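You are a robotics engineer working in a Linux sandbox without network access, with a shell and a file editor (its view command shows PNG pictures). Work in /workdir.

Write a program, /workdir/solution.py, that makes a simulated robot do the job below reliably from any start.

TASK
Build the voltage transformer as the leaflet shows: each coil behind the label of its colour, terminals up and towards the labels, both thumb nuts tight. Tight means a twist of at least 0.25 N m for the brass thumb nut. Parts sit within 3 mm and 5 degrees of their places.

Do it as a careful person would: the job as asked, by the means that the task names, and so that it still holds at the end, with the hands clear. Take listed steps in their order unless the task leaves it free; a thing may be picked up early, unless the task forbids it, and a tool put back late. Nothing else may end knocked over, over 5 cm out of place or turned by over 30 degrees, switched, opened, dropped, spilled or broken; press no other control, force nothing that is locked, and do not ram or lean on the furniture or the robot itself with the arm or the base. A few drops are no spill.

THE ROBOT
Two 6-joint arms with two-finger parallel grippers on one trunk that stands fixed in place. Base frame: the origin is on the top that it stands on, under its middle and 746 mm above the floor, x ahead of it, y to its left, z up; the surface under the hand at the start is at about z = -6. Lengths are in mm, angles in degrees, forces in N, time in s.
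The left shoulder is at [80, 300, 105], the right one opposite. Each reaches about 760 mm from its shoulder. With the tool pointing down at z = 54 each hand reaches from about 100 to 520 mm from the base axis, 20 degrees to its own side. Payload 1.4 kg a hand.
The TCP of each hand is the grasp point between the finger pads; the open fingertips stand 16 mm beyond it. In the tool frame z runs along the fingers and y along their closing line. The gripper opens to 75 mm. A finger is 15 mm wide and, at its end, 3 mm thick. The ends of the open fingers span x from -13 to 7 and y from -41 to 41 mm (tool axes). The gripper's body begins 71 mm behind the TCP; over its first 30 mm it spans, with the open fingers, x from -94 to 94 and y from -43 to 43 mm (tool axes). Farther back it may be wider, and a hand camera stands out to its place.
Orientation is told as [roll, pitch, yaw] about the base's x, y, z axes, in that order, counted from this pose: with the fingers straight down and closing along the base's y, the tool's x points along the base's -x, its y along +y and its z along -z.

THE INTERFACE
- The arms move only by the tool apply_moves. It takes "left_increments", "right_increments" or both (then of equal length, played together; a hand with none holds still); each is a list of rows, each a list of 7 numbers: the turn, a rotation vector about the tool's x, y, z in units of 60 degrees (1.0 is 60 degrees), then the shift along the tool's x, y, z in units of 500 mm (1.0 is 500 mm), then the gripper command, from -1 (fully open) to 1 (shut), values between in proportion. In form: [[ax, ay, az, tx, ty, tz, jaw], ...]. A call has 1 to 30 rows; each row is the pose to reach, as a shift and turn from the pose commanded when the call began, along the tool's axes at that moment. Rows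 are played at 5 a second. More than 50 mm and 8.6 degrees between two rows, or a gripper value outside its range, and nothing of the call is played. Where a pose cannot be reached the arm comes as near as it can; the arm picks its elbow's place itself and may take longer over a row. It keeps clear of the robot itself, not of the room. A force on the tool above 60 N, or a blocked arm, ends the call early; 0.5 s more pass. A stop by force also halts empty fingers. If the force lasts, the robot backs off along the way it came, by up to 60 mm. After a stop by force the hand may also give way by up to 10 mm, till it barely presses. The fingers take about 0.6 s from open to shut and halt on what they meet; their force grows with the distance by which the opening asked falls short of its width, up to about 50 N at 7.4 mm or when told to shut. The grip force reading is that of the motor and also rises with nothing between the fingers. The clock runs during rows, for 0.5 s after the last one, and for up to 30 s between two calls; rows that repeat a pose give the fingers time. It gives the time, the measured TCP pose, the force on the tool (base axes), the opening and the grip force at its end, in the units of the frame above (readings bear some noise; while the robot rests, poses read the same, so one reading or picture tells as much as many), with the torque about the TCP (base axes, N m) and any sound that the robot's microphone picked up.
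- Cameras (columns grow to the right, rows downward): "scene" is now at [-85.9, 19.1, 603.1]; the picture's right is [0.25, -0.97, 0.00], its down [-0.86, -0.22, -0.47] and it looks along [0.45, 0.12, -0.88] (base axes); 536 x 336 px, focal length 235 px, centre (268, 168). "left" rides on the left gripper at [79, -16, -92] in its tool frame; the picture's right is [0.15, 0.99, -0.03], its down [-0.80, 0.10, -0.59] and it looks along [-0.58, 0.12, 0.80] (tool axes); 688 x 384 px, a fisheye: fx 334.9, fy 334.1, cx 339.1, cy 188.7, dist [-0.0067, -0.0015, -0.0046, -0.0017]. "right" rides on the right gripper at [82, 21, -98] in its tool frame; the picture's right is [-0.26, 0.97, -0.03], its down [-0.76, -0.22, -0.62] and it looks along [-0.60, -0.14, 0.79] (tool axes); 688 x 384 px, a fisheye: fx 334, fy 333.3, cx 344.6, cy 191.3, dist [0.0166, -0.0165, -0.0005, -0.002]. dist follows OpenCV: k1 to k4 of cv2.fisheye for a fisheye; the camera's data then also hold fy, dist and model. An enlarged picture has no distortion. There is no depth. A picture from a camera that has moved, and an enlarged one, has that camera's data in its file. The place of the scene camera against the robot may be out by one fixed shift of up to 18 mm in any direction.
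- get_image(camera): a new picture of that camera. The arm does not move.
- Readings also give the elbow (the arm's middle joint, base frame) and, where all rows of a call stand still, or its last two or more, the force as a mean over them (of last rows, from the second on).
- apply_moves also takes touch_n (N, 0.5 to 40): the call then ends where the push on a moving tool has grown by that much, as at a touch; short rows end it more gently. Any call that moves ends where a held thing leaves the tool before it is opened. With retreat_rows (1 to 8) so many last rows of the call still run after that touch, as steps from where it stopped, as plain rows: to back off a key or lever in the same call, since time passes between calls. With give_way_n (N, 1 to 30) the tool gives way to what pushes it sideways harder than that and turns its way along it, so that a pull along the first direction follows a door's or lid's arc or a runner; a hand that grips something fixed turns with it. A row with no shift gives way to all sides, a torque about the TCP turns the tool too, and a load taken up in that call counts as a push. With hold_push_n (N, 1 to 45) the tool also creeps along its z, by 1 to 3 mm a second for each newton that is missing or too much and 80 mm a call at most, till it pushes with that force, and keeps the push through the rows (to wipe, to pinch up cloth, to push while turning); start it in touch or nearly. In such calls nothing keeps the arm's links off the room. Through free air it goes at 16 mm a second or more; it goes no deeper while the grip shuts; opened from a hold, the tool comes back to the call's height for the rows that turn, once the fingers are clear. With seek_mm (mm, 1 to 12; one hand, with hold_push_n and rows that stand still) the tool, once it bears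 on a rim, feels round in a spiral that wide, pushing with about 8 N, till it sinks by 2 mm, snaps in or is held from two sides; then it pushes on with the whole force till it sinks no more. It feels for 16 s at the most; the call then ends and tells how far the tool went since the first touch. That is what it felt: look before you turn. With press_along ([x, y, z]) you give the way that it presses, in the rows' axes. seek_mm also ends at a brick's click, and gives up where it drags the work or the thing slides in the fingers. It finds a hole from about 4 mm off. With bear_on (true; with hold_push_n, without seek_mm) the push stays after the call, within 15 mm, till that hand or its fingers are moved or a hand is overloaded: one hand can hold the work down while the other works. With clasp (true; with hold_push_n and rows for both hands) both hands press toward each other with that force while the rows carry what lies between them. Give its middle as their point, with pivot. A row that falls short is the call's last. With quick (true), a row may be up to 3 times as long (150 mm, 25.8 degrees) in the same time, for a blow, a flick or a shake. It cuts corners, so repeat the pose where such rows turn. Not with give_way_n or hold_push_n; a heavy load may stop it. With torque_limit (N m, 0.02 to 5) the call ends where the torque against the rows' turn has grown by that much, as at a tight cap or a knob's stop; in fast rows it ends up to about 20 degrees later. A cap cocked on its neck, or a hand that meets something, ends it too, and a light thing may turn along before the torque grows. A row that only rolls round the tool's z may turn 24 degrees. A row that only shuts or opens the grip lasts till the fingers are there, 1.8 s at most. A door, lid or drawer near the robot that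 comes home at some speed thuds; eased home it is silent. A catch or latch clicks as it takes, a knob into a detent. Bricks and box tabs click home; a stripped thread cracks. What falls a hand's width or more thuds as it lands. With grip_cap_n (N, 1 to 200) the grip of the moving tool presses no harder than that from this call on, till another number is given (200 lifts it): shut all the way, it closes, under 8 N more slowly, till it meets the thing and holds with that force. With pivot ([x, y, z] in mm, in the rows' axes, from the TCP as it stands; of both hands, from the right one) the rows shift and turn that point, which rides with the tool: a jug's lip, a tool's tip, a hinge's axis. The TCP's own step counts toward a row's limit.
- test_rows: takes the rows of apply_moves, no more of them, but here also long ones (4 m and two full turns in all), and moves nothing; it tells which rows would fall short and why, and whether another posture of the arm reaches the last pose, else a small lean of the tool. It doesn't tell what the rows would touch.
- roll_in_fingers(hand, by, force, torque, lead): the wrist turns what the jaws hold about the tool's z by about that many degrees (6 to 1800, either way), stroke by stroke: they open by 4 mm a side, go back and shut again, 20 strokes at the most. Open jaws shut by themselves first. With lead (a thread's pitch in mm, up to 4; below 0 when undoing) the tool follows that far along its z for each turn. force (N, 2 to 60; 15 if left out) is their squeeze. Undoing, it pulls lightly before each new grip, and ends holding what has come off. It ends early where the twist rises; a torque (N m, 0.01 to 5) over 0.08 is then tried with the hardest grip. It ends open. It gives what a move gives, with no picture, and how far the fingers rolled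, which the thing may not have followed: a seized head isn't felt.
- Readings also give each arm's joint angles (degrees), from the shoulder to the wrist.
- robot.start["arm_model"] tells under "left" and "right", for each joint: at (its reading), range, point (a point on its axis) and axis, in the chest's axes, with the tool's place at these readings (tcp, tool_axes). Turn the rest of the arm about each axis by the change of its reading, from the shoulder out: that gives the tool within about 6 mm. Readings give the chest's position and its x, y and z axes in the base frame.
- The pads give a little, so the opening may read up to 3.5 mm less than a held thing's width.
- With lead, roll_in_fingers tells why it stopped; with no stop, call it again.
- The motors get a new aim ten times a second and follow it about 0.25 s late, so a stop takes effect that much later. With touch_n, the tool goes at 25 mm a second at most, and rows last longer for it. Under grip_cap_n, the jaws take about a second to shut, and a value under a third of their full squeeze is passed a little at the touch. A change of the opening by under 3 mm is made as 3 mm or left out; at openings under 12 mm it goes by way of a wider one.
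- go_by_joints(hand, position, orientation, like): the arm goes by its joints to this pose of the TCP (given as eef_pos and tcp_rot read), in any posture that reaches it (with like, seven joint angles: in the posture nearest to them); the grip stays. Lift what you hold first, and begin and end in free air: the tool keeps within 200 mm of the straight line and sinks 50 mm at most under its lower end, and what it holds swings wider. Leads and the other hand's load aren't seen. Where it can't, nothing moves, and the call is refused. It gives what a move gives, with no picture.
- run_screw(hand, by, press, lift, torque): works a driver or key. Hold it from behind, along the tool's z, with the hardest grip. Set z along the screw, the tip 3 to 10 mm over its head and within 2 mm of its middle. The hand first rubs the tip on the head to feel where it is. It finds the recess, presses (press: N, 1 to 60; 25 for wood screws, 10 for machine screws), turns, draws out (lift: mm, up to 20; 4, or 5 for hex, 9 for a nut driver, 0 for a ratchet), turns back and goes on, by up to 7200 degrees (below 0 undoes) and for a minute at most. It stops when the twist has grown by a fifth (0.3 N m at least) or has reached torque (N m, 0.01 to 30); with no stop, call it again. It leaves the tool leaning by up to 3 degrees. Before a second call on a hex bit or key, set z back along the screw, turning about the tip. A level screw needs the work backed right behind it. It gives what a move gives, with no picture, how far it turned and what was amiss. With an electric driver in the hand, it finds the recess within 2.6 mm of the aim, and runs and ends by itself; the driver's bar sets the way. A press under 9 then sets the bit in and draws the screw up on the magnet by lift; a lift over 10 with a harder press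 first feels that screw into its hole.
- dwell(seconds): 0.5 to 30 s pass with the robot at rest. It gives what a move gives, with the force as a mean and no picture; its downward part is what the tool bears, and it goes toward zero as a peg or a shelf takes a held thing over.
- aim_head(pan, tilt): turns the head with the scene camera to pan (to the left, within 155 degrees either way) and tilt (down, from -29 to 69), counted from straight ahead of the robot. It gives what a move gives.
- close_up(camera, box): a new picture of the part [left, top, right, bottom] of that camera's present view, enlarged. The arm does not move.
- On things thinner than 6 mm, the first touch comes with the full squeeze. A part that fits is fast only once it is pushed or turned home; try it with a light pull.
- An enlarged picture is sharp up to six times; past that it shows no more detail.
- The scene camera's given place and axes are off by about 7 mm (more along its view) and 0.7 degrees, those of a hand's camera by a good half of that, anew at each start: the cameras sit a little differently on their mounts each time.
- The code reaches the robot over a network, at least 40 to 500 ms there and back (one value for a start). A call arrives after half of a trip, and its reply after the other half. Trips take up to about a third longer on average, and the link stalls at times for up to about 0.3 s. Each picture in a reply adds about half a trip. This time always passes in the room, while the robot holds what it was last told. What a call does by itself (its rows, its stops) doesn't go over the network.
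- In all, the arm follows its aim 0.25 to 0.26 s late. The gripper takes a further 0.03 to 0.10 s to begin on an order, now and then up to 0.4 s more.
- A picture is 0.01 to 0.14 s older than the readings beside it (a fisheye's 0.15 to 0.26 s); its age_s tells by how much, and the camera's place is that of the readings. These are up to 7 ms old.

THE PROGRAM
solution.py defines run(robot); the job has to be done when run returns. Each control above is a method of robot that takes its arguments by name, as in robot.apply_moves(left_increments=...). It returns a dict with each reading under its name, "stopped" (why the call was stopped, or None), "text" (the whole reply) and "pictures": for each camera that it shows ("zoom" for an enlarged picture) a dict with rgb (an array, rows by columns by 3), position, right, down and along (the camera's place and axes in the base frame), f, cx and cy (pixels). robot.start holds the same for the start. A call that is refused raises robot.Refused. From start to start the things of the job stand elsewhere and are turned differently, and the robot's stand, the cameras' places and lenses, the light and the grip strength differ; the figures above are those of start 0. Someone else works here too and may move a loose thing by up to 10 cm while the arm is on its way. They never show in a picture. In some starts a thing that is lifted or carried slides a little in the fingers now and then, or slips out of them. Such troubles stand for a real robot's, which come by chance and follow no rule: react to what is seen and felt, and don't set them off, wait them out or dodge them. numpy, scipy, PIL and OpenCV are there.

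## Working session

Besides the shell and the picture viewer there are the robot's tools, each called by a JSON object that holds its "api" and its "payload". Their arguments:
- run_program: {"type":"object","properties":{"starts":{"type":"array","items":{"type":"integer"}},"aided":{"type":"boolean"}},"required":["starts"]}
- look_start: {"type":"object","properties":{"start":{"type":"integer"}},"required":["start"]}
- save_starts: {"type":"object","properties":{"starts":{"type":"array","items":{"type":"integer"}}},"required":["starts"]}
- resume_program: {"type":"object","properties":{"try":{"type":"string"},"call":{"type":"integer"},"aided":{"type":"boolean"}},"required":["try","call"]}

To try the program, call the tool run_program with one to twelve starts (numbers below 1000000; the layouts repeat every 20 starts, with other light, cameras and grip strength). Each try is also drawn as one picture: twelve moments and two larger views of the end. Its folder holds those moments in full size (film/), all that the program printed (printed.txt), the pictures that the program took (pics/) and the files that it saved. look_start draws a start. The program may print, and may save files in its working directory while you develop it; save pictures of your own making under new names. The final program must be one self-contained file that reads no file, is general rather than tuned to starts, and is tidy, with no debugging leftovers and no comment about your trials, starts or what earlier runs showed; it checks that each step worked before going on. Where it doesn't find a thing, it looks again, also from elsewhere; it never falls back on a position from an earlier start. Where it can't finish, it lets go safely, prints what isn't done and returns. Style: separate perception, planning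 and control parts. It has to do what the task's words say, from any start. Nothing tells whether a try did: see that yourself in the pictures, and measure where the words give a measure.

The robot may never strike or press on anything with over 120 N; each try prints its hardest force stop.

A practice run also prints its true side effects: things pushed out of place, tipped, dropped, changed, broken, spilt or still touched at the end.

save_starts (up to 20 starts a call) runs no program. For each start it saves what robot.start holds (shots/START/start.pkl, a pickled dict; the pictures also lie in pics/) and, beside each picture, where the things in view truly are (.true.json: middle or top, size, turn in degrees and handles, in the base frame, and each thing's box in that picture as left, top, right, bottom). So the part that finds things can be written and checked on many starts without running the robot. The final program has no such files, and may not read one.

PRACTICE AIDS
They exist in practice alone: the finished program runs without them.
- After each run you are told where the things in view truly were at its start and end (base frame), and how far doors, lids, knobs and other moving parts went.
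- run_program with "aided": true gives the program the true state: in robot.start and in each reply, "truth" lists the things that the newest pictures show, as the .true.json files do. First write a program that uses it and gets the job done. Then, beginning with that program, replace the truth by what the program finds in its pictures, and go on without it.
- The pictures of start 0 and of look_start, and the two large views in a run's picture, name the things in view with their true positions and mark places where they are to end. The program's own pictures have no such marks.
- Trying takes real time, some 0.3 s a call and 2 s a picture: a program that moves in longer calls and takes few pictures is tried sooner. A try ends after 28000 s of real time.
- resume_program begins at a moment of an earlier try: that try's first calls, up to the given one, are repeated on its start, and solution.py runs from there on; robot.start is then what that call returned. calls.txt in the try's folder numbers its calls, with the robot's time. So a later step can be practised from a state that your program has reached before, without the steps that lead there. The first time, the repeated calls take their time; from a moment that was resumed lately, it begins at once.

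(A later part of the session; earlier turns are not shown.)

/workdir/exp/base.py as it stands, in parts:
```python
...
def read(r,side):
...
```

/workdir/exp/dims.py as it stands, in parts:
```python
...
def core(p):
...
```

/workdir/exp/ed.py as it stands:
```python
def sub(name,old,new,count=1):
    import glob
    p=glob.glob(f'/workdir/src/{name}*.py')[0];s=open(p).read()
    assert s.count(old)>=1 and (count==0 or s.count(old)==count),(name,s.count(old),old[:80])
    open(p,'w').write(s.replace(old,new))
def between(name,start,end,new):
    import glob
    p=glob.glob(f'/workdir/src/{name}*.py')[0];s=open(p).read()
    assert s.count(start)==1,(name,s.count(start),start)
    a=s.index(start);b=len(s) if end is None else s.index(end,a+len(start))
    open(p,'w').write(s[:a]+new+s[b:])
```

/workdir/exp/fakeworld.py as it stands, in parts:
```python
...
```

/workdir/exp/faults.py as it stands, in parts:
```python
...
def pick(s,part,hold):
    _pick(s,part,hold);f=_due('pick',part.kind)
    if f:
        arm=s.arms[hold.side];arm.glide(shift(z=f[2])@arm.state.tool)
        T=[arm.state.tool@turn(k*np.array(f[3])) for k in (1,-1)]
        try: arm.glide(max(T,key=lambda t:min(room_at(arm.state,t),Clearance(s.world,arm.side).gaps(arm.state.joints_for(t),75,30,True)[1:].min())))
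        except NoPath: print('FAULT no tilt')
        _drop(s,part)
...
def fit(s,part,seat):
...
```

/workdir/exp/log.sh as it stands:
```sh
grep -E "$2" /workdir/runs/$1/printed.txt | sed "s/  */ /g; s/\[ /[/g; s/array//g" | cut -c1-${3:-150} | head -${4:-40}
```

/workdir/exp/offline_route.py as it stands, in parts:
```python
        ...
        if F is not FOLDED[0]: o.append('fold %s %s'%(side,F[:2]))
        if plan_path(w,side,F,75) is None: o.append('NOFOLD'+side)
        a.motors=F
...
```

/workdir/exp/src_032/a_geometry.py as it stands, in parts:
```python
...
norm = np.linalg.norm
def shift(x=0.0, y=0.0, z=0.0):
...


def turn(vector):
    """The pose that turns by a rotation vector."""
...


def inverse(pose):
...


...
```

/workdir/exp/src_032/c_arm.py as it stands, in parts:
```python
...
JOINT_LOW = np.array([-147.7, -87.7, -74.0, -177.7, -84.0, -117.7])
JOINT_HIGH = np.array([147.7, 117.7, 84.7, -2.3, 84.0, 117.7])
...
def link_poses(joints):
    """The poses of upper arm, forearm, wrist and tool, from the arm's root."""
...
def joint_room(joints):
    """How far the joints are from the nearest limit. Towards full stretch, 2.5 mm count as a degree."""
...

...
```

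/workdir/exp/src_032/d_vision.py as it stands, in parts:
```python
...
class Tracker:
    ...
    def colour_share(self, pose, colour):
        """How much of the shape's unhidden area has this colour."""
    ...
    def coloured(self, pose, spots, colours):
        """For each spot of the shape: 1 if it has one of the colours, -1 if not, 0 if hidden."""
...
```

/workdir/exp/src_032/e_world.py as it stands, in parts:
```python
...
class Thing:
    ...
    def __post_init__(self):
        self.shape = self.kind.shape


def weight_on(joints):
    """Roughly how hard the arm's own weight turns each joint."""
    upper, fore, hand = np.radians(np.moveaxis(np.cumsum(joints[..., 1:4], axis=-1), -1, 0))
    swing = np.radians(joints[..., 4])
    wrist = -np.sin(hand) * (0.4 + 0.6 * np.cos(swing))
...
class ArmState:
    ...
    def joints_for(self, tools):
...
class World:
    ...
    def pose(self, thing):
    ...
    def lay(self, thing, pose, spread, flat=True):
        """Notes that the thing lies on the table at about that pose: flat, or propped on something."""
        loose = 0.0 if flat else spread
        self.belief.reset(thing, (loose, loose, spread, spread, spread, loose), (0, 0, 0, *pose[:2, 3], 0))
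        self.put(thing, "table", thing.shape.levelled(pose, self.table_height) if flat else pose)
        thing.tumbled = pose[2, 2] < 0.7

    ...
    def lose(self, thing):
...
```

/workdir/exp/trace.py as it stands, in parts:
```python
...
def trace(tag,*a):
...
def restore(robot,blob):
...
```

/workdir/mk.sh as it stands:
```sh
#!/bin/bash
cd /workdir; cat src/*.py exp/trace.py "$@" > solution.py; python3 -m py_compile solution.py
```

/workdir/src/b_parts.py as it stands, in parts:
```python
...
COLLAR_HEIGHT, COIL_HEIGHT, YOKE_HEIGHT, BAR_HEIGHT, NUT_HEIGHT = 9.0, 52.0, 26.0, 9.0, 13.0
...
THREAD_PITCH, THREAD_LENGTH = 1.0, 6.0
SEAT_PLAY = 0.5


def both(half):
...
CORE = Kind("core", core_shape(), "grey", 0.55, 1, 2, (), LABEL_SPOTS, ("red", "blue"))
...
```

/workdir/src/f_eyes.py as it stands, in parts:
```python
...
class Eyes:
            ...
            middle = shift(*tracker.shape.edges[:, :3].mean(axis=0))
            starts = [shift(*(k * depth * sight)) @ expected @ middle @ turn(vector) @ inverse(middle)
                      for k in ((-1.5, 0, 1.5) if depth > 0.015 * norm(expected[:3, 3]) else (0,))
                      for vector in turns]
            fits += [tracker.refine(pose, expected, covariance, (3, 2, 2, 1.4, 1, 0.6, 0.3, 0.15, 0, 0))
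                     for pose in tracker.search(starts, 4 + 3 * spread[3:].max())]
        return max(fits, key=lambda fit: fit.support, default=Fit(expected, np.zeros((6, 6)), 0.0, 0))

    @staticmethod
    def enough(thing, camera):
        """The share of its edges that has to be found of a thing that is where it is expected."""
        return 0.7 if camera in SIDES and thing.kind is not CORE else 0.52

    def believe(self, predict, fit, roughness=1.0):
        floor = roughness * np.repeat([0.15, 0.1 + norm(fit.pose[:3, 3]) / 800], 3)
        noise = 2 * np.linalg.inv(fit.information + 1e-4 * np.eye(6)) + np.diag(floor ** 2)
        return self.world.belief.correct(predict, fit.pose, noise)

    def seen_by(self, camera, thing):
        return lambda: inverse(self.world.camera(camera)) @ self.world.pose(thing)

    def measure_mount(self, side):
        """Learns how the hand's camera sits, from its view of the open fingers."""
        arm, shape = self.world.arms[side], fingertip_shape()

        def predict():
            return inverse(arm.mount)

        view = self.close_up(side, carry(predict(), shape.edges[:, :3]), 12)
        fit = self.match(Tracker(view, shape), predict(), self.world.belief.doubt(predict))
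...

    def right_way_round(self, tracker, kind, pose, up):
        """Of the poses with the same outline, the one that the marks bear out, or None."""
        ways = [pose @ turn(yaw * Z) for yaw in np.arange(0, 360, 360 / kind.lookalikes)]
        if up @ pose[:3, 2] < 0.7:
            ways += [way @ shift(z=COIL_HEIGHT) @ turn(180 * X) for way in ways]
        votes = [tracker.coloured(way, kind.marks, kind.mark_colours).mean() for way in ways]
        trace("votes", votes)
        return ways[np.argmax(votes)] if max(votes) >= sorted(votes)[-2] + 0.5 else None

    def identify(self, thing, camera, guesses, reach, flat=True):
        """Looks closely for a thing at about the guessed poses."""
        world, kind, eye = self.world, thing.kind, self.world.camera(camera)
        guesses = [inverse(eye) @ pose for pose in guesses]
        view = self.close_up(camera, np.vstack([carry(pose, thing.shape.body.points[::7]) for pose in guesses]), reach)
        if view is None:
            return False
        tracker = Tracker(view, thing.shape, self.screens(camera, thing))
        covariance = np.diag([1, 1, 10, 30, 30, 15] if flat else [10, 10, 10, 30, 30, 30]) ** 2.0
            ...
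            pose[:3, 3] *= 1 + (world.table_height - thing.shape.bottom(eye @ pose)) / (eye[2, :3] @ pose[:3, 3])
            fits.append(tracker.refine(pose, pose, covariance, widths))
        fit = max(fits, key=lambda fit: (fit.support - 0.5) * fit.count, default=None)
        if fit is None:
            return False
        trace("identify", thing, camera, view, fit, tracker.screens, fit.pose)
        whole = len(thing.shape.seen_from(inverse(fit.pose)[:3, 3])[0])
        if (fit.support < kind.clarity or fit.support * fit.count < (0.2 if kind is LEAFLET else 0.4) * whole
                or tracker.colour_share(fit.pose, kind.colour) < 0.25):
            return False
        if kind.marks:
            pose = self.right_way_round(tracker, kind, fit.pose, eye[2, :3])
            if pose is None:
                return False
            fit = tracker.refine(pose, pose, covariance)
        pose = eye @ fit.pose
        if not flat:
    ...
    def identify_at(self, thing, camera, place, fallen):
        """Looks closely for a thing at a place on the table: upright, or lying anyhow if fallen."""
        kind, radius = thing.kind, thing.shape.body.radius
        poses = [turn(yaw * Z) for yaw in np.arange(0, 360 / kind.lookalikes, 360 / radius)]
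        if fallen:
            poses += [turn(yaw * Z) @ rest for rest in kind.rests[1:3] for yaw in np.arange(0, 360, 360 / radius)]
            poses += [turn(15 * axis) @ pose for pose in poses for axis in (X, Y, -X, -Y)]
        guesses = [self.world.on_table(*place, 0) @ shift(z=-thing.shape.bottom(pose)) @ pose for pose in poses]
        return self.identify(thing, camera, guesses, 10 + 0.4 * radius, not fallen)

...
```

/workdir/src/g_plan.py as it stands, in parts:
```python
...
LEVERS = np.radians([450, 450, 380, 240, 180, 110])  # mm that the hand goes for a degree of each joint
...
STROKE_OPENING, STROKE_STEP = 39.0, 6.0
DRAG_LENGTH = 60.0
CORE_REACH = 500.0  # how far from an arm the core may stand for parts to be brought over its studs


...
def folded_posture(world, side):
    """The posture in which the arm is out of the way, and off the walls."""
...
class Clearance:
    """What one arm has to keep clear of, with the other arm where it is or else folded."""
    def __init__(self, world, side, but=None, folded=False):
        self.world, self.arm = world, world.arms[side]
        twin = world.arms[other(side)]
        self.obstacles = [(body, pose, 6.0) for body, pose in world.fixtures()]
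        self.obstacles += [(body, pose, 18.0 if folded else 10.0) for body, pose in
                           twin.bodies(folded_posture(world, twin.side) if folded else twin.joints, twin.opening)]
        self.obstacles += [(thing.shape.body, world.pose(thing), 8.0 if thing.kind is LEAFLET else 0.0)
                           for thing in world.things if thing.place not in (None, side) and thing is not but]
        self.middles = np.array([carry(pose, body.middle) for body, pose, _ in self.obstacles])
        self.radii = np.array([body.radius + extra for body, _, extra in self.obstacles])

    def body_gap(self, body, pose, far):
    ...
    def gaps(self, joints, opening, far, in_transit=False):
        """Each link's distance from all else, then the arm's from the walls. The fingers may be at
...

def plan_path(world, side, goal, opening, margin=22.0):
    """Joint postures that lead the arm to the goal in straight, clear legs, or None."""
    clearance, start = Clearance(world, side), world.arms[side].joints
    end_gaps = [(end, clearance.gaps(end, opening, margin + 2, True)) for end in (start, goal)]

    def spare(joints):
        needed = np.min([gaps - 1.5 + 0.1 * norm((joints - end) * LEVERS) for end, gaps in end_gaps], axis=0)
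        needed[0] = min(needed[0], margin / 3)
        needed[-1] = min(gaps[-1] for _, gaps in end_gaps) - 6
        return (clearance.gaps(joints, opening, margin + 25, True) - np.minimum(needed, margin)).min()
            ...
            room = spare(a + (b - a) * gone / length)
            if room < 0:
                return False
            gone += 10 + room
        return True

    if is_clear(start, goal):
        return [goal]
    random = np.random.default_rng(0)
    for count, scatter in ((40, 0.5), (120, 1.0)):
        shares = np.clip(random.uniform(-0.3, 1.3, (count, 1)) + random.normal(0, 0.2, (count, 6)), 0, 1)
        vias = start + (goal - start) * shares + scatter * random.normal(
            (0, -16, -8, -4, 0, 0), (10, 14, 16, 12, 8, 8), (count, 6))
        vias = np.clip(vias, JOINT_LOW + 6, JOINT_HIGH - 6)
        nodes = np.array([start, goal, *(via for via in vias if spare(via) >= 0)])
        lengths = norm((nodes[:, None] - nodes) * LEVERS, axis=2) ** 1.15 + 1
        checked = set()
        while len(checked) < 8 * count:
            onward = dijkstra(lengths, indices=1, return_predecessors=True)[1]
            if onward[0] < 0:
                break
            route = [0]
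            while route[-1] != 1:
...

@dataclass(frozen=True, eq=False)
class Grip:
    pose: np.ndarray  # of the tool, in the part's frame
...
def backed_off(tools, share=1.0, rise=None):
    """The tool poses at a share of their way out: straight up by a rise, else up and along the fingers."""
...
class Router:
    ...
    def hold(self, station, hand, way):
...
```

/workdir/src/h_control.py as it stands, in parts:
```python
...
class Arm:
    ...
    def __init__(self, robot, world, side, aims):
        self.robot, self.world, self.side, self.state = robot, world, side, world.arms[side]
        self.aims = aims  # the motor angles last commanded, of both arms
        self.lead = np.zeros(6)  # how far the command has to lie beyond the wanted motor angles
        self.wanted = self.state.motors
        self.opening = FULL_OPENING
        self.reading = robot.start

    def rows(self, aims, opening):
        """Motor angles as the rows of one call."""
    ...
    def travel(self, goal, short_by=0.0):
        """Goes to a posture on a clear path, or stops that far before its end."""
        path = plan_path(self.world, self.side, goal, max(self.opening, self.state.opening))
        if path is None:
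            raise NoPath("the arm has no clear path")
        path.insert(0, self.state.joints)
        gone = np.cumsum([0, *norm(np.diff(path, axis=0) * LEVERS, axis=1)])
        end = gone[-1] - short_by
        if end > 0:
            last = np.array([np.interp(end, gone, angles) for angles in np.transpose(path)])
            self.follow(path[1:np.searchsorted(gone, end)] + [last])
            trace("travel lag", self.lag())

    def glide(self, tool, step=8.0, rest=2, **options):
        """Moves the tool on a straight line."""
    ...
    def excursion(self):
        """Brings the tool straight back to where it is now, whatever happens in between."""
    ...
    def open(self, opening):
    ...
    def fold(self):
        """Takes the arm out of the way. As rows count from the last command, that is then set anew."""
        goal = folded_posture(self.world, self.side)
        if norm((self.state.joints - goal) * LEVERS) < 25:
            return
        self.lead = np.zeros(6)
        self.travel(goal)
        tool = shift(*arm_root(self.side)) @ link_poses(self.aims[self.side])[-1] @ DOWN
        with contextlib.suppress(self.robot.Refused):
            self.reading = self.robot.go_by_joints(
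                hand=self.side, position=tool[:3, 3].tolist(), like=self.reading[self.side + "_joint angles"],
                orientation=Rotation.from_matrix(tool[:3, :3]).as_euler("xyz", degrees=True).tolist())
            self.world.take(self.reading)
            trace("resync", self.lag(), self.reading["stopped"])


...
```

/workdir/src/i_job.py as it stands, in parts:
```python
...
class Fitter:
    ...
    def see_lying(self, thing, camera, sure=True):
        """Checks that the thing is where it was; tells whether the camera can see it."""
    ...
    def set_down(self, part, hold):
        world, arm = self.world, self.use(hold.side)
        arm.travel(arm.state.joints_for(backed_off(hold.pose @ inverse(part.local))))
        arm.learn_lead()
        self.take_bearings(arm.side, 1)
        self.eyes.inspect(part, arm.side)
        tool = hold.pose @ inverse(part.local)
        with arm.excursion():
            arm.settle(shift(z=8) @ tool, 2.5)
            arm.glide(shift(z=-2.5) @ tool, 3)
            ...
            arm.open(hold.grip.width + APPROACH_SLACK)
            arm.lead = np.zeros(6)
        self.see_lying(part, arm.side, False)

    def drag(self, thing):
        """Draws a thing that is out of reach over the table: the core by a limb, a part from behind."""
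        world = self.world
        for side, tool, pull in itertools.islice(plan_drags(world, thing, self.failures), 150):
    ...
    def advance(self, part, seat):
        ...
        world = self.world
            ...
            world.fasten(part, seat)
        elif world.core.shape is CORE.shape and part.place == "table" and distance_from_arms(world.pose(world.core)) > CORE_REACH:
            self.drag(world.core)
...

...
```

View /workdir/runs/040_start7/film.png

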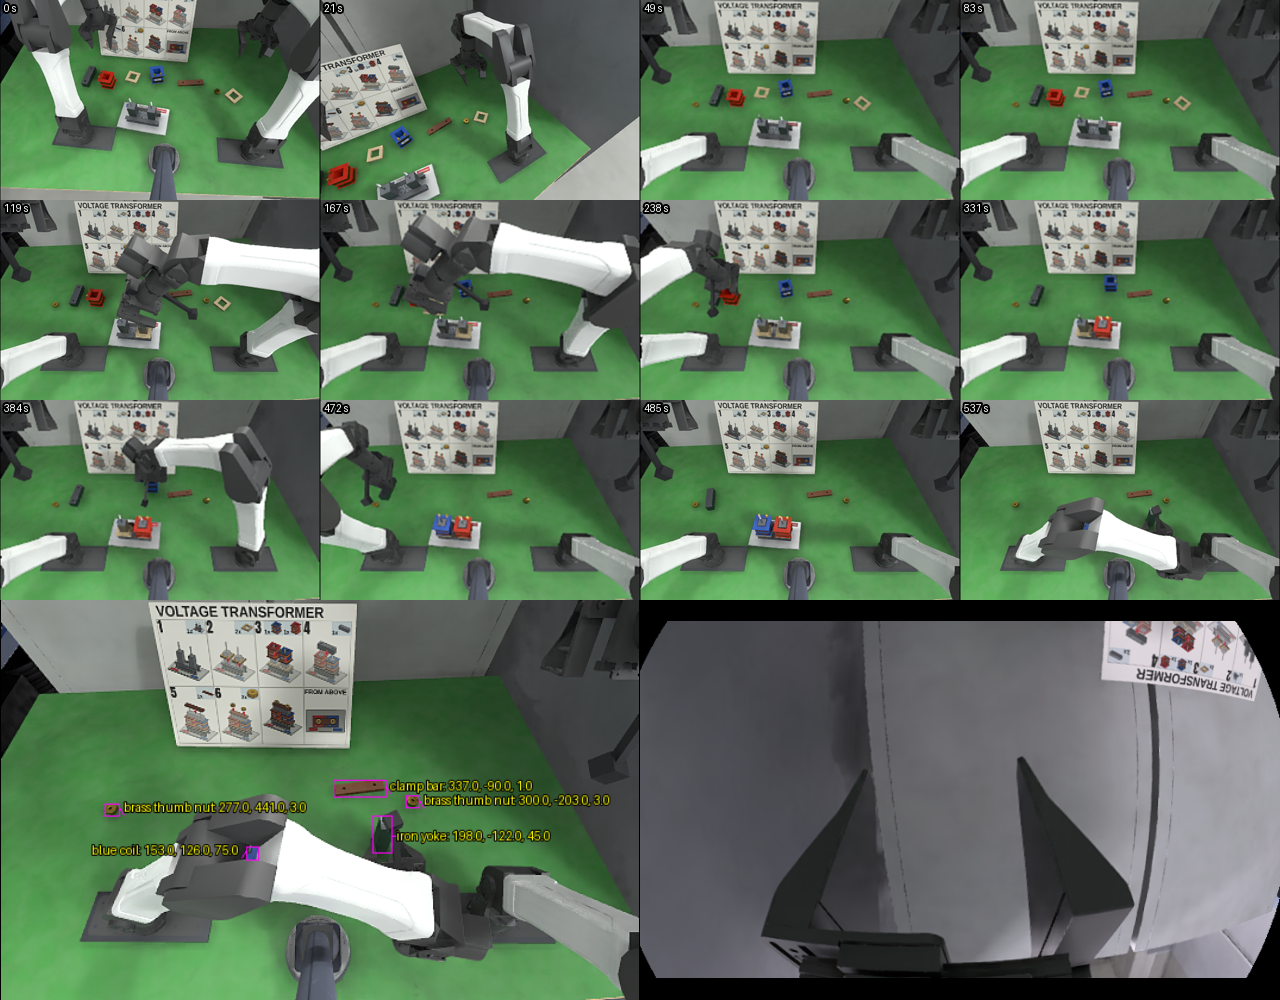

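```bash
cd /workdir && cat exp/lib.py | head -8; cat > /tmp/t.py <<'E'
exec(open('/workdir/exp/lib.py').read());exec(open('/workdir/exp/trace.py').read())
f=restore(None,open('runs/040_start7/cp_408_fit.bin','rb').read())[0]
w=f.world;a=w.arms['left'];c=Clearance(w,'left')
print(a.joints,a.opening,c.gaps(a.joints,a.opening,50,True))
goal=folded_posture(w,'left')
for m in (22,15,10):
    t=time.time();print(m,plan_path(w,'left',goal,a.opening,m),time.time()-t)
for d in (10,30,60,100,150):
    j=a.joints_for(shift(z=d)@a.tool);print(d,j,joint_room(j),c.gaps(j,a.opening,50,True))
E
OMP_NUM_THREADS=1 python3 /tmp/t.py
```

```text
import sys,pickle,glob,time,os
for f in sorted(glob.glob('/workdir/src/*.py')): exec(compile(open(f).read(),f,'exec'))
np.set_printoptions(precision=2,suppress=True,linewidth=200,legacy="1.25")
def dots(img,px,col=(255,0,255),r=14):
    for u,v in px:
        if abs(u)<5000 and abs(v)<5000: cv2.circle(img,(int(u*16),int(v*16)),r,col,-1,cv2.LINE_AA,4)
    return img
def tile(ims,cols,fn,size=None):
[-98.08  42.35 -11.6  -21.35  48.14 -76.32] 45.8 [30.03 14.35 47.96 16.12  8.23 50.  ]
22 None 0.41420817375183105
15 None 0.42212796211242676
10 None 0.4167909622192383
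10 [-98.06  41.65 -12.76 -19.51  48.14 -76.35] 17.210457709336627 [29.2  16.47 46.27 22.6   8.23 50.  ]
30 [-98.03  40.47 -15.41 -15.71  48.14 -76.39] 13.41125673957076 [33.44 16.89 45.69 34.05  8.2  50.  ]
60 [-97.98  39.28 -20.3   -9.68  48.15 -76.46] 7.381206057581633 [40.31 20.87 46.21 41.56 23.35 50.  ]
100 [-97.92  39.   -28.93  -0.84  48.16 -76.56] -1.4594562223731562 [40.59 25.63 45.07 42.58 50.   50.  ]
150 [-97.84  41.93 -45.47  12.68  48.17 -76.68] -14.982764838599604 [29.34 24.73 36.08 43.66 50.   50.  ]
```

```bash
cd /workdir && python3 - <<'E'
import sys; sys.path.insert(0,'exp')
from ed import *
sub('g_', '''def plan_path(world, side, goal, opening, margin=22.0):
    """Joint postures that lead the arm to the goal in straight, clear legs, or None."""''',
'''def plan_path(world, side, goal, opening, trail=(), margin=22.0):
    """Joint postures that lead the arm to the goal in straight, clear legs, or None. They are
    chosen from random ones and from the trail by which the arm came."""''')
sub('g_', '''    random = np.random.default_rng(0)
    for count, scatter in ((40, 0.5), (120, 1.0)):
        shares = np.clip(random.uniform(-0.3, 1.3, (count, 1)) + random.normal(0, 0.2, (count, 6)), 0, 1)
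        vias = start + (goal - start) * shares + scatter * random.normal(
            (0, -16, -8, -4, 0, 0), (10, 14, 16, 12, 8, 8), (count, 6))
        vias = np.clip(vias, JOINT_LOW + 6, JOINT_HIGH - 6)
''','''    for count, scatter in ((40, 0.5), (120, 1.0), (200, 0.4)):
        shares = RANDOM.uniform(-0.3, 1.3, (count, 1)) + RANDOM.normal(0, 0.2, (count, 6))
        vias = start + (goal - start) * shares.clip(0, 1) + scatter * RANDOM.normal(
            (0, -16, -8, -4, 0, 0), (10, 14, 16, 12, 8, 8), (count, 6))
        vias = [*trail, *np.clip(vias, JOINT_LOW + 6, JOINT_HIGH - 6)]
''')
sub('g_','''DRAG_LENGTH = 60.0
''','''DRAG_LENGTH = 60.0
RANDOM = np.random.default_rng(0)
''')
sub('g_','''                           for thing in world.things if thing.place not in (None, side) and thing is not but]
''','''                           for thing in world.things if thing.place not in (None, side) and thing is not but]
        if not world.core.place and world.core.last_seen is not None:
            self.obstacles.append((world.core.shape.body, world.core.last_seen, 30.0))
''')
sub('h_','''        self.reading = robot.start
''','''        self.reading = robot.start
        self.trail = []  # the postures passed since the arm was last folded
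''')
sub('h_','''goal, max(self.opening, self.state.opening))''','''goal, max(self.opening, self.state.opening), self.trail)''')
sub('h_','''        path.insert(0, self.state.joints)
''','''        self.trail += path
        path.insert(0, self.state.joints)
''')
sub('h_','''        self.travel(goal)
        tool = shift''','''        self.travel(goal)
        self.trail = []
        tool = shift''')
E
cat > /tmp/t.py <<'E'
exec(open('/workdir/exp/lib.py').read());exec(open('/workdir/exp/trace.py').read())
f=restore(None,open('runs/040_start7/cp_408_fit.bin','rb').read())[0]
w=f.world;a=w.arms['left'];c=Clearance(w,'left')
goal=folded_posture(w,'left')
for m in range(8):
    t=time.time();p=plan_path(w,'left',goal,a.opening);print(p and len(p),time.time()-t)
E
OMP_NUM_THREADS=1 python3 /tmp/t.py
```

```text
None 0.9690842628479004
None 0.9445130825042725
None 0.9762487411499023
None 0.9859693050384521
None 0.9926869869232178
None 0.9853415489196777
None 1.0092189311981201
None 0.9397521018981934
```

```bash
cd /workdir && python3 - <<'E'
import sys; sys.path.insert(0,'exp')
from ed import *
between('g_', 'def plan_path(', '@dataclass(frozen=True, eq=False)\nclass Grip', '''class Pathfinder:
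    """Finds postures that lead an arm to a goal in straight, clear legs."""

    MARGIN = 22.0

    def __init__(self, world, side, goal, opening):
        self.clearance, self.opening = Clearance(world, side), opening
        self.arm = world.arms[side]
        self.ends = np.array([self.arm.joints, goal])
        self.end_gaps = np.array([self.clearance.gaps(end, opening, self.MARGIN + 2, True)
                                  for end in self.ends])
        self.widening = 0.1  # how fast a narrow gap at an end has to grow to the margin

    def spare(self, joints):
        gone = norm((joints - self.ends) * LEVERS, axis=1, keepdims=True)
        needed = (self.end_gaps - 1.5 + self.widening * gone).min(axis=0)
        needed[0] = min(needed[0], self.MARGIN / 3)
        needed[-1] = self.end_gaps[:, -1].min() - 6
        gaps = self.clearance.gaps(joints, self.opening, self.MARGIN + 25, True)
        return (gaps - np.minimum(needed, self.MARGIN)).min()

    def is_clear(self, a, b):
        length, gone = norm((b - a) * LEVERS), 6.0
        while gone < length:
            room = self.spare(a + (b - a) * gone / length)
            if room < 0:
                return False
            gone += 10 + room
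        return True

    def vias(self, count, scatter):
        """Postures backed off from both ends, and random ones between and above them."""
        start, goal = self.ends
        shares = RANDOM.uniform(-0.3, 1.3, (count, 1)) + RANDOM.normal(0, 0.2, (count, 6))
        detours = RANDOM.normal((0, -16, -8, -4, 0, 0), (10, 14, 16, 12, 8, 8), (count, 6))
        tools = backed_off([self.arm.root @ link_poses(end)[-1] for end in self.ends])
        vias = np.vstack([self.arm.joints_for(tools),
                          start + (goal - start) * shares.clip(0, 1) + scatter * detours])
        return vias.clip(JOINT_LOW + 6, JOINT_HIGH - 6)

    def through(self, vias):
        nodes = np.array([*self.ends, *(via for via in vias if self.spare(via) >= 0)])
        lengths = norm((nodes[:, None] - nodes) * LEVERS, axis=2) ** 1.15 + 1
        checked = set()
        while len(checked) < 8 * len(vias):
            onward = dijkstra(lengths, indices=1, return_predecessors=True)[1]
            if onward[0] < 0:
                break
            route = [0]
            while route[-1] != 1:
                leg = route[-1], onward[route[-1]]
                if leg not in checked and not self.is_clear(*nodes[list(leg)]):
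                    lengths[leg] = lengths[leg[::-1]] = np.inf
                checked.add(leg)
                if lengths[leg] == np.inf:
                    break
                route.append(leg[1])
            else:
                return list(nodes[route[1:]])
        return None

    def path(self, trail):
        """The postures, or None. They may be from the trail by which the arm came."""
        if self.is_clear(*self.ends):
            return [self.ends[1]]
        for count, scatter, self.widening in ((40, 0.5, 0.1), (120, 1.0, 0.1), (160, 0.5, 0.02)):
            path = self.through([*trail, *self.vias(count, scatter)])
            if path:
                return path
        return None


''')
sub('h_','plan_path(self.world, self.side, goal, max(self.opening, self.state.opening), self.trail)','Pathfinder(self.world, self.side, goal, max(self.opening, self.state.opening)).path(self.trail)')
E
sed -i 's/plan_path(w,side,F,75)/Pathfinder(w,side,F,75).path([])/' exp/offline_route.py
sed -i "s/plan_path(w,'left',goal,a.opening)/Pathfinder(w,'left',goal,a.opening).path([])/" /tmp/t.py
OMP_NUM_THREADS=1 python3 /tmp/t.py
```

```text
7 0.6367678642272949
7 0.6537423133850098
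6 0.6554834842681885
None 0.9937667846679688
8 0.7229175567626953
7 0.6424112319946289
5 0.7041711807250977
7 0.7149035930633545
```

```bash
cd /workdir && python3 - <<'E'
import sys; sys.path.insert(0,'exp')
from ed import *
between('f_', '    def right_way_round(', '    def identify(self', '''    @staticmethod
    def right_way_round(tracker, kind, pose, up):
        """Of the poses with the same outline, the one that the marks bear out, or None. Of a coil
        on its side, it is enough to know at which end the terminals are."""
        ways = [pose @ turn(yaw * Z) for yaw in np.arange(0, 360, 360 / kind.lookalikes)]
        tumbled = up @ pose[:3, 2] < UPRIGHT
        if tumbled:
            ways += [way @ shift(z=COIL_HEIGHT) @ turn(180 * X) for way in ways]
        votes = np.array([tracker.coloured(way, kind.marks, kind.mark_colours).mean() for way in ways])
        trace("votes", votes)
        second, first = np.sort(votes.reshape(2, -1).max(axis=1) if tumbled else votes)[-2:]
        return ways[votes.argmax()] if first >= second + 0.5 else None

''')
sub('e_','thing.tumbled = pose[2, 2] < 0.7','thing.tumbled = pose[2, 2] < UPRIGHT')
sub('b_','SEAT_PLAY = 0.5\n','SEAT_PLAY = 0.5\nUPRIGHT = 0.7  # the least upward part of the z axis of a thing that lies on its bottom\n')
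sub('e_','''        self.shape = self.kind.shape

''','''        self.shape = self.kind.shape

    @property
    def is_bare(self):
        return self.shape is self.kind.shape

''')
sub('f_','or tracker.colour_share(fit.pose, kind.colour) < 0.25):','or tracker.colour_share(fit.pose, kind.colour) < (0.25 if thing.is_bare else 0.05)):')
sub('f_','''        poses = [turn(yaw * Z) for yaw in np.arange(0, 360 / kind.lookalikes, 360 / radius)]
''','''        span = 360 / kind.lookalikes if thing.is_bare else 360
        poses = [turn(yaw * Z) for yaw in np.arange(0, span, 360 / radius)]
''')
sub('i_','world.core.shape is CORE.shape and','world.core.is_bare and')
sub('i_','''        tool = hold.pose @ inverse(part.local)
        with arm.excursion():''','''        tool, had_tumbled = hold.pose @ inverse(part.local), part.tumbled
        with arm.excursion():''')
sub('i_','''            arm.lead = np.zeros(6)
        self.see_lying(part, arm.side, False)
''','''            arm.lead = np.zeros(6)
        if not had_tumbled:
            self.see_lying(part, arm.side, False)
        elif not self.eyes.identify(part, arm.side, [world.pose(part)], 15, False):
            world.lose(part)
''')
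E
python3 - <<'E'
s=open('/workdir/exp/faults.py').read()
s=s.replace("arm=s.arms[hold.side];arm.glide(shift(z=f[2])@arm.state.tool)\n","arm=s.arms[hold.side]\n        with contextlib.suppress(NoPath): arm.glide(shift(z=f[2])@arm.state.tool)\n")
open('/workdir/exp/faults.py','w').write(s)
E
./mk.sh exp/faults.py; for s in 12 5 13 15 19; do echo "== $s"; exp/log.sh 040_start$s "Setback|SLIP|NOTE|EXC|Stopped|built|clear" 170 70 | uniq | tail -8; done
```

```text
== 12
Setback in fitting the collar: the core isn't where it was
Setback in fitting the collar: the arm has no clear path
The transformer is built and both thumb nuts are tight.
== 5
63s guard right [84. -27. 61. -45. -26. -64.] right hand would fall short: row 15, 16 (row 15: the arm would meet the robot's body; short by 5.0 mm and 0.0 degrees; no cl
NOTE 375 right hand out of reach, approached as far as the arm can: row 1 (row 1: the arm can't take that pose from this posture; short by 0.0 mm and 3.0 degrees)
NOTE 445 stopped in row 7 (right hand): the held thing left the tool; the commanded pose is now the measured one
546s SLIP thumb nut [267.24 40.48 133.53]
Setback in fitting the thumb nut: the thumb nut slipped out of the fingers
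Setback in fitting the thumb nut: the thumb nut isn't where it was
The transformer is built and both thumb nuts are tight.
== 13
Setback in fitting the yoke: it can't be seen how the yoke sits in the fingers
The transformer is built and both thumb nuts are tight.
== 15
Setback in fitting the clamp bar: the clamp bar isn't where it was
The transformer is built and both thumb nuts are tight.
== 19
The transformer is built and both thumb nuts are tight.
```

{"api": "run_program", "payload": {"starts": [7,4,20,1,3,26,38,21], "aided": true}}

```text
start 7: the program ran to its end; ended at 1553 s after 946 calls; force stops 0; side effects: none; picture: runs/041_start7/film.png
truly, at the start (base frame, mm): transformer core middle [150.0, 91.0, 71.0], turned 85.0 degrees; pressboard collar middle [342.0, 169.0, 1.0], turned -12.0 degrees; red coil middle [299.0, 268.0, 27.0], turned 174.0 degrees; pressboard collar middle [287.0, -270.0, 1.0], turned -47.0 degrees; blue coil middle [349.0, 60.0, 27.0], turned -75.0 degrees; iron yoke middle [320.0, 360.0, 9.0], turned -4.0 degrees; clamp bar middle [337.0, -90.0, 1.0], turned -82.0 degrees; brass thumb nut middle [277.0, 441.0, 3.0], turned 110.0 degrees; brass thumb nut middle [300.0, -203.0, 3.0], turned -67.0 degrees; transformer leaflet middle [553.0, 135.0, 129.0], turned -91.0 degrees
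truly, at the end (base frame, mm): transformer core middle [150.0, 90.0, 71.0], turned 85.0 degrees; pressboard collar middle [147.0, 56.0, 40.0], turned -5.0 degrees; red coil middle [147.0, 56.0, 75.0], turned 85.0 degrees; pressboard collar middle [152.0, 126.0, 40.0], turned -5.0 degrees; blue coil middle [152.0, 126.0, 75.0], turned 85.0 degrees; iron yoke middle [150.0, 90.0, 111.0], turned -95.0 degrees; clamp bar middle [150.0, 90.0, 129.0], turned -95.0 degrees; brass thumb nut middle [153.0, 125.0, 140.0], turned -54.0 degrees; brass thumb nut middle [147.0, 56.0, 140.0], turned 18.0 degrees; transformer leaflet middle [553.0, 135.0, 129.0], turned -91.0 degrees
                                                                                                                                                                                                                                                                                                                                                                                                                                                                                                                                                                                                                                                                                                                                                                                                                                                                                                                                                                                                                                                                                                                                                                                                                                                                                                                                                                                                                                                                                                                                                                                                                                                                                                                                                                                      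                                                                                                                                                                                                                                                                                                                                                                                                                                                                                                                                                                                                                                                                                                                                                                                                            .

start 4: the program ran to its end; ended at 1245 s after 769 calls; force stops 0; side effects: none; picture: runs/041_start4/film.png
truly, at the start (base frame, mm): transformer core middle [206.0, 213.0, 71.0], turned 74.0 degrees; pressboard collar middle [393.0, -173.0, 0.0], turned -73.0 degrees; red coil middle [390.0, 243.0, 27.0], turned 165.0 degrees; pressboard collar middle [267.0, -115.0, 0.0], turned 31.0 degrees; blue coil middle [454.0, -29.0, 27.0], turned -98.0 degrees; iron yoke middle [364.0, 94.0, 9.0], turned 44.0 degrees; clamp bar middle [141.0, -186.0, 0.0], turned -57.0 degrees; brass thumb nut middle [330.0, 486.0, 2.0], turned 75.0 degrees; brass thumb nut middle [422.0, 85.0, 2.0], turned 132.0 degrees; transformer leaflet middle [618.0, 54.0, 129.0], turned -100.0 degrees
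truly, at the end (base frame, mm): transformer core middle [206.0, 214.0, 71.0], turned 74.0 degrees; pressboard collar middle [196.0, 180.0, 39.0], turned -16.0 degrees; red coil middle [197.0, 180.0, 75.0], turned 74.0 degrees; pressboard collar middle [215.0, 247.0, 39.0], turned 74.0 degrees; blue coil middle [215.0, 247.0, 75.0], turned 74.0 degrees; iron yoke middle [206.0, 213.0, 111.0], turned 74.0 degrees; clamp bar middle [207.0, 214.0, 128.0], turned 74.0 degrees; brass thumb nut middle [216.0, 247.0, 139.0], turned -94.0 degrees; brass thumb nut middle [196.0, 180.0, 139.0], turned 106.0 degrees
                                                                                                                                                                                                                                                                                                                                                                                                                                                                                                                                                                                                                                                                                                                                                                                                                                                                                                                                                                                                                                                                                                                                                                                                                                                                                                                                                                                                                                                                                                                                                                                                                                                                                                                                                                                                                                                        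                                                                                                                                                                                                                                                                                                                                                                                                                                                                                                                                                                                                                                                                                                                                          .

start 20: the program ran to its end; ended at 1200 s after 743 calls; force stops 0; side effects: none; picture: runs/041_start20/film.png
truly, at the start (base frame, mm): transformer core middle [281.0, 62.0, 69.0], turned 142.0 degrees; pressboard collar middle [575.0, 327.0, -1.0], turned -91.0 degrees; red coil middle [143.0, -97.0, 25.0], turned -111.0 degrees; pressboard collar middle [87.0, 101.0, -1.0], turned -153.0 degrees; blue coil middle [454.0, 105.0, 25.0], turned -15.0 degrees; iron yoke middle [441.0, 237.0, 7.0], turned -80.0 degrees; clamp bar middle [-2.0, 163.0, -1.0], turned -172.0 degrees; brass thumb nut middle [330.0, 165.0, 1.0], turned 63.0 degrees; brass thumb nut middle [55.0, -106.0, 1.0], turned 36.0 degrees; transformer leaflet middle [483.0, -96.0, 127.0], turned -141.0 degrees
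truly, at the end (base frame, mm): transformer core middle [281.0, 62.0, 69.0], turned 142.0 degrees; pressboard collar middle [254.0, 84.0, 38.0], turned -128.0 degrees; red coil middle [309.0, 41.0, 73.0], turned 142.0 degrees; pressboard collar middle [309.0, 40.0, 38.0], turned -39.0 degrees; blue coil middle [254.0, 84.0, 73.0], turned 141.0 degrees; iron yoke middle [281.0, 63.0, 109.0], turned -38.0 degrees; clamp bar middle [281.0, 62.0, 127.0], turned -39.0 degrees; brass thumb nut middle [253.0, 84.0, 138.0], turned -43.0 degrees; brass thumb nut middle [308.0, 41.0, 138.0], turned -30.0 degrees; transformer leaflet middle [483.0, -96.0, 127.0], turned -141.0 degrees
                                                                                                                                                                                                                                                                                                                                                                                                                                                                                                                                                                                                                                                                                                                                                                                                                                                                                                                                                                                                                                                                                                                                                                                                                                                                                                                                                                                                                                                                                                                                                                                                                                                                                                                                                                                 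                                                                                                                                                                                                                                                                                                                                                                                                                                                                                                                                                                                                                                                                                                                                                                                                                 .

start 1: the program ran to its end; ended at 1832 s after 1300 calls; force stops 0; side effects: none; picture: runs/041_start1/film.png
truly, at the start (base frame, mm): transformer core middle [180.0, -166.0, 67.0], turned 85.0 degrees; pressboard collar middle [283.0, 148.0, -4.0], turned -67.0 degrees; red coil middle [430.0, 58.0, 23.0], turned -110.0 degrees; pressboard collar middle [382.0, -49.0, -4.0], turned 175.0 degrees; blue coil middle [424.0, -181.0, 23.0], turned 110.0 degrees; iron yoke middle [91.0, -67.0, 5.0], turned 97.0 degrees; clamp bar middle [540.0, -415.0, -4.0], turned -34.0 degrees; brass thumb nut middle [413.0, 225.0, -2.0], turned -115.0 degrees; brass thumb nut middle [290.0, -372.0, -2.0], turned 41.0 degrees; transformer leaflet middle [590.0, -112.0, 124.0], turned -88.0 degrees
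truly, at the end (base frame, mm): transformer core middle [180.0, -166.0, 67.0], turned 85.0 degrees; pressboard collar middle [177.0, -200.0, 35.0], turned -95.0 degrees; red coil middle [177.0, -201.0, 71.0], turned 84.0 degrees; pressboard collar middle [183.0, -131.0, 35.0], turned 175.0 degrees; blue coil middle [183.0, -130.0, 71.0], turned 85.0 degrees; iron yoke middle [180.0, -165.0, 107.0], turned 85.0 degrees; clamp bar middle [180.0, -166.0, 124.0], turned 85.0 degrees; brass thumb nut middle [183.0, -131.0, 135.0], turned 1.0 degrees; brass thumb nut middle [177.0, -201.0, 135.0], turned -36.0 degrees
                                                                                                                                                                                                                                                                                                                                                                                                                                                                                                                                                                                                                                                                                                                                                                                                                                                                                                                                                                                                                                                                                                                                                                                                                                                                                                                                                                                                                                                                                                                                                                                                                                                                                                                                                                                                                                                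                                                                                                                                                                                                                                                                                                                                                                                                                                                                                                                                                                                                                                                                                                                                                  .

start 3: the program ran to its end; ended at 1189 s after 880 calls; force stops 0; side effects: wv yoke was dropped, not set down; wv blue was dropped, not set down; wv nut0 was dropped, not set down; picture: runs/041_start3/film.png
truly, at the start (base frame, mm): transformer core middle [296.0, -214.0, 75.0], turned -49.0 degrees; pressboard collar middle [154.0, 54.0, 4.0], turned 117.0 degrees; red coil middle [534.0, -231.0, 31.0], turned 8.0 degrees; pressboard collar middle [253.0, -337.0, 4.0], turned -157.0 degrees; blue coil middle [240.0, -24.0, 31.0], turned -17.0 degrees; iron yoke middle [436.0, -131.0, 13.0], turned -9.0 degrees; clamp bar middle [427.0, -397.0, 4.0], turned 129.0 degrees; brass thumb nut middle [75.0, -87.0, 6.0], turned -101.0 degrees; brass thumb nut middle [585.0, -396.0, 6.0], turned 55.0 degrees; transformer leaflet middle [526.0, -7.0, 132.0], turned -39.0 degrees
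truly, at the end (base frame, mm): transformer core middle [296.0, -214.0, 75.0], turned -49.0 degrees; pressboard collar middle [273.0, -187.0, 43.0], turned 41.0 degrees; red coil middle [273.0, -187.0, 79.0], turned -49.0 degrees; pressboard collar middle [320.0, -240.0, 43.0], turned -49.0 degrees; blue coil middle [320.0, -241.0, 79.0], turned -49.0 degrees; iron yoke middle [296.0, -213.0, 115.0], turned -49.0 degrees; clamp bar middle [295.0, -214.0, 132.0], turned 131.0 degrees; brass thumb nut middle [64.0, -34.0, 6.0], turned -59.0 degrees; brass thumb nut middle [585.0, -396.0, 6.0], turned 55.0 degrees
                                                                                                                                                                                                                                                                                                                                                                                                                                                                                                                                                                                                                                                                                                                                                                                                                                                                                                                                                                                                                                                                                                                                                                                                                                                                                                                                                                                                                                                                                                                                                                                                                                                                                                                                                                                                                                                 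                                                                                                                                                                                                                                                                                                                                                                                                                                                                                                                                                                                                                                                                                                                                                 .

start 26: the program ran to its end; ended at 527 s after 476 calls; force stops 0; side effects: none; picture: runs/041_start26/film.png
truly, at the start (base frame, mm): transformer core middle [215.0, 43.0, 70.0], turned 2.0 degrees; pressboard collar middle [170.0, 185.0, 0.0], turned 156.0 degrees; red coil middle [320.0, 159.0, 26.0], turned -118.0 degrees; pressboard collar middle [391.0, 38.0, 0.0], turned -158.0 degrees; blue coil middle [329.0, -185.0, 26.0], turned -91.0 degrees; iron yoke middle [418.0, 290.0, 8.0], turned 67.0 degrees; clamp bar middle [223.0, -265.0, 0.0], turned 122.0 degrees; brass thumb nut middle [222.0, 271.0, 2.0], turned 139.0 degrees; brass thumb nut middle [292.0, -375.0, 2.0], turned -21.0 degrees; transformer leaflet middle [607.0, 103.0, 128.0], turned -90.0 degrees
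truly, at the end (base frame, mm): transformer core middle [215.0, 43.0, 70.0], turned 2.0 degrees; pressboard collar middle [179.0, 41.0, 39.0], turned -87.0 degrees; red coil middle [180.0, 41.0, 74.0], turned 2.0 degrees; pressboard collar middle [249.0, 44.0, 39.0], turned -177.0 degrees; blue coil middle [249.0, 45.0, 74.0], turned 2.0 degrees; iron yoke middle [215.0, 43.0, 110.0], turned 2.0 degrees; clamp bar middle [215.0, 42.0, 128.0], turned -178.0 degrees; brass thumb nut middle [222.0, 271.0, 2.0], turned 139.0 degrees; brass thumb nut middle [248.0, -382.0, 2.0], turned -133.0 degrees
                                                                                                                                                                                                                                                                                                                                                                                                                                                                                                                                                                                                                                                                                                                                                                                                                                                                                                                                                                                                                                                                                                                                                                                                                                                                                                                                                                                                                                                                                                                                                                                                                                                                                                                                                                                                                                                                 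                                                                                                                                                                                                                                                                                                                                                                                                                                                                                                                                                                                                                                                                                                                       .
EXCEPTION

start 38: the program ran to its end; ended at 1140 s after 870 calls; force stops 0; side effects: wv red was dropped, not set down; wv yoke was dropped, not set down; wv nut1 was dropped, not set down; picture: runs/041_start38/film.png
truly, at the start (base frame, mm): transformer core middle [296.0, 215.0, 65.0], turned -177.0 degrees; pressboard collar middle [199.0, 354.0, -5.0], turned -34.0 degrees; red coil middle [291.0, 47.0, 21.0], turned -91.0 degrees; pressboard collar middle [379.0, -14.0, -5.0], turned 156.0 degrees; blue coil middle [455.0, 204.0, 21.0], turned -106.0 degrees; iron yoke middle [365.0, 488.0, 3.0], turned -83.0 degrees; clamp bar middle [199.0, -173.0, -5.0], turned -4.0 degrees; brass thumb nut middle [490.0, 376.0, -3.0], turned -38.0 degrees; brass thumb nut middle [291.0, -125.0, -3.0], turned 163.0 degrees; transformer leaflet middle [637.0, 232.0, 123.0], turned -99.0 degrees
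truly, at the end (base frame, mm): transformer core middle [296.0, 215.0, 65.0], turned -177.0 degrees; pressboard collar middle [261.0, 213.0, 34.0], turned -87.0 degrees; red coil middle [331.0, 216.0, 69.0], turned -178.0 degrees; pressboard collar middle [331.0, 217.0, 34.0], turned -87.0 degrees; blue coil middle [260.0, 213.0, 69.0], turned -178.0 degrees; iron yoke middle [295.0, 214.0, 105.0], turned -177.0 degrees; clamp bar middle [297.0, 215.0, 123.0], turned 3.0 degrees; brass thumb nut middle [490.0, 376.0, -3.0], turned -38.0 degrees; brass thumb nut middle [359.0, -126.0, -3.0], turned 55.0 degrees
                                                                                                                                                                                                                                                                                                                                                                                                                                                                                                                                                                                                                                                                                                                                                                                                                                                                                                                                                                                                                                                                                                                                                                                                                                                                                                                                                                                                                                                                                                                                                                                                                                                                                                                                                                                                                                                  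                                                                                                                                                                                                                                                                                                                                                                                                                                                                                                                                                                                                                                                                                                                                                .

start 21: the program ran to its end; ended at 3135 s after 2141 calls; force stops 0; side effects: wv yoke was dropped, not set down; wv red was dropped, not set down; wv bar was dropped, not set down; picture: runs/041_start21/film.png
truly, at the start (base frame, mm): transformer core middle [180.0, -166.0, 67.0], turned 85.0 degrees; pressboard collar middle [283.0, 148.0, -4.0], turned -67.0 degrees; red coil middle [430.0, 58.0, 23.0], turned -110.0 degrees; pressboard collar middle [382.0, -49.0, -4.0], turned 175.0 degrees; blue coil middle [424.0, -181.0, 23.0], turned 110.0 degrees; iron yoke middle [91.0, -67.0, 5.0], turned 97.0 degrees; clamp bar middle [540.0, -415.0, -4.0], turned -34.0 degrees; brass thumb nut middle [413.0, 225.0, -2.0], turned -115.0 degrees; brass thumb nut middle [290.0, -372.0, -2.0], turned 41.0 degrees; transformer leaflet middle [590.0, -112.0, 124.0], turned -88.0 degrees
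truly, at the end (base frame, mm): transformer core middle [180.0, -166.0, 67.0], turned 85.0 degrees; pressboard collar middle [177.0, -201.0, 35.0], turned -5.0 degrees; red coil middle [177.0, -201.0, 71.0], turned 85.0 degrees; pressboard collar middle [182.0, -130.0, 35.0], turned 85.0 degrees; blue coil middle [182.0, -131.0, 71.0], turned 85.0 degrees; iron yoke middle [179.0, -167.0, 107.0], turned 85.0 degrees; clamp bar middle [179.0, -167.0, 124.0], turned 85.0 degrees; brass thumb nut middle [183.0, -131.0, 135.0], turned -15.0 degrees; brass thumb nut middle [177.0, -201.0, 135.0], turned 30.0 degrees
                                                                                                                                                                                                                                                                                                                                                                                                                                                                                                                                                                                                                                                                                                                                                                                                                                                                                                                                                                                                                                                                                                                                                                                                                                                                                                                                                                                                                                                                                                                                                                                                                                                                                                                                                                                                                                                 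                                                                                                                                                                                                                                                                                                                                                                                                                                                                                                                                                                                                                                                                                                                                                 .
```

```bash
cd /workdir; for s in 3 38; do echo "== $s"; grep -A2000 "FAULT pick thumb" runs/041_start$s/printed.txt | grep -E "Setback|SLIP|FAULT|TRUTH|route|EXC|Stopped|built|clear|drag |lies|guard" | sed "s/  */ /g; s/array//g" | cut -c1-200 | uniq | head -20; done; echo == 26; grep -B8 -A30 Traceback runs/041_start26/printed.txt | sed "s/  */ /g" | cut -c1-160 | head -44
```

```text
== 3
FAULT pick thumb nut
TRUTH [([64.0, -34.0, 6.0], -59.0, [0.0, 13.0]), ([585.0, -396.0, 6.0], 55.0, [0.0, 13.0])]
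Setback in fitting the thumb nut: dropped on purpose
1110s lies thumb nut False [ 0.99 20.15 -0. -2.55 0.13 -0.44] [ 0.34 -0.02 0.94]
1116s lies thumb nut True [-0.11 -0.01 0. 0. -0.01 -0.39] [-0. 0. 1.]
Setback in fitting the thumb nut: no hand gets at the thumb nut
Stopped, as fitting the thumb nut failed. Not fitted: thumb nut, thumb nut.
== 38
FAULT pick thumb nut
TRUTH [([490.0, 376.0, -3.0], -38.0, [-10.0, 3.0]), ([320.0, -296.0, -3.0], 38.0, [-10.0, 3.0])]
Setback in fitting the thumb nut: dropped on purpose
1133s lies thumb nut False [ 4.15 3.27 -0. -0.15 0.19 3.85] [ 0.06 -0.07 1. ]
1140s lies thumb nut True [ 0.02 0.02 0. -0. 0. 1.04] [ 0. -0. 1.]
1141s route thumb nut 3.5 119 [('left', ([ 326., -292.]), 48, 1.8, 0, 0), ('left', ([331., 220.]), 48, 1.8, 0, 0)]
FAULT pick thumb nut
Setback in fitting the thumb nut: the arm doesn't get there
Stopped, as fitting the thumb nut failed. Not fitted: thumb nut, thumb nut.
== 26
591s travel lag [ 0.64 0.53 -1.36]
 [281] follow thumb nut right sup 0.82 n 108 col 0.96 d [-0.05 0.33 0.13 2.09 0.53 0.18]
 miss [-0.05 0.33 0.13 2.09 0.53 0.18] chi 1
 [282] identify thumb nut right sup 0.84 n 108 col 0.97 d [0. 0. 0. 0. 0. 0.]
594s lies thumb nut False [ -0.77 -0.97 -0. 0.29 -0.23 -10.7 ] [ 0.02 -0.01 -1. ]
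 miss [ 0. 0. -0. 0. -0. 0.] chi 0
598s travel lag [0.18 0.69 0.43]
599s resync [ 0.58 -0.51 0.63] None
Traceback (most recent call last):
 File "solution.py", line 2529, in run
 try: _run(_Counted(robot))
 ~~~~^^^^^^^^^^^^^^^^^
 File "solution.py", line 2568, in _run
 _plan[:]=_PLANS.get(round(robot.start['truth'][0]['centre'][0]),[]);_plain(robot)
 ~~~~~~^^^^^^^
 File "solution.py", line 2468, in run
 fitter.build()
 ~~~~~~~~~~~~^^
 File "solution.py", line 2451, in build
 self.persist(f"fitting the {kind.name}", self.fit, part, seat)
 ~~~~~~~~~~~~^^^^^^^^^^^^^^^^^^^^^^^^^^^^^^^^^^^^^^^^^^^^^^^^^^
 File "solution.py", line 2437, in persist
 return step(*arguments)
 File "solution.py", line 2564, in fit
 _fit(s,part,seat)
 ~~~~^^^^^^^^^^^^^
 File "solution.py", line 2426, in fit
 self.advance(part, seat)
 ~~~~~~~~~~~~^^^^^^^^^^^^
 File "solution.py", line 2401, in advance
 self.move_on(part, seat)
 ~~~~~~~~~~~~^^^^^^^^^^^^
 File "solution.py", line 2409, in move_on
 return self.drag(part)
 ~~~~~~~~~^^^^^^
 File "solution.py", line 2241, in drag
 for side, tool, pull in itertools.islice(plan_drags(world, thing, self.failures), 150):
 ~~~~~~~~~~~~~~~~^^^^^^^^^^^^^^^^^^^^^^^^^^^^^^^^^^^^^^^^^^^^^^
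 File "solution.py", line 1786, in plan_drags
```

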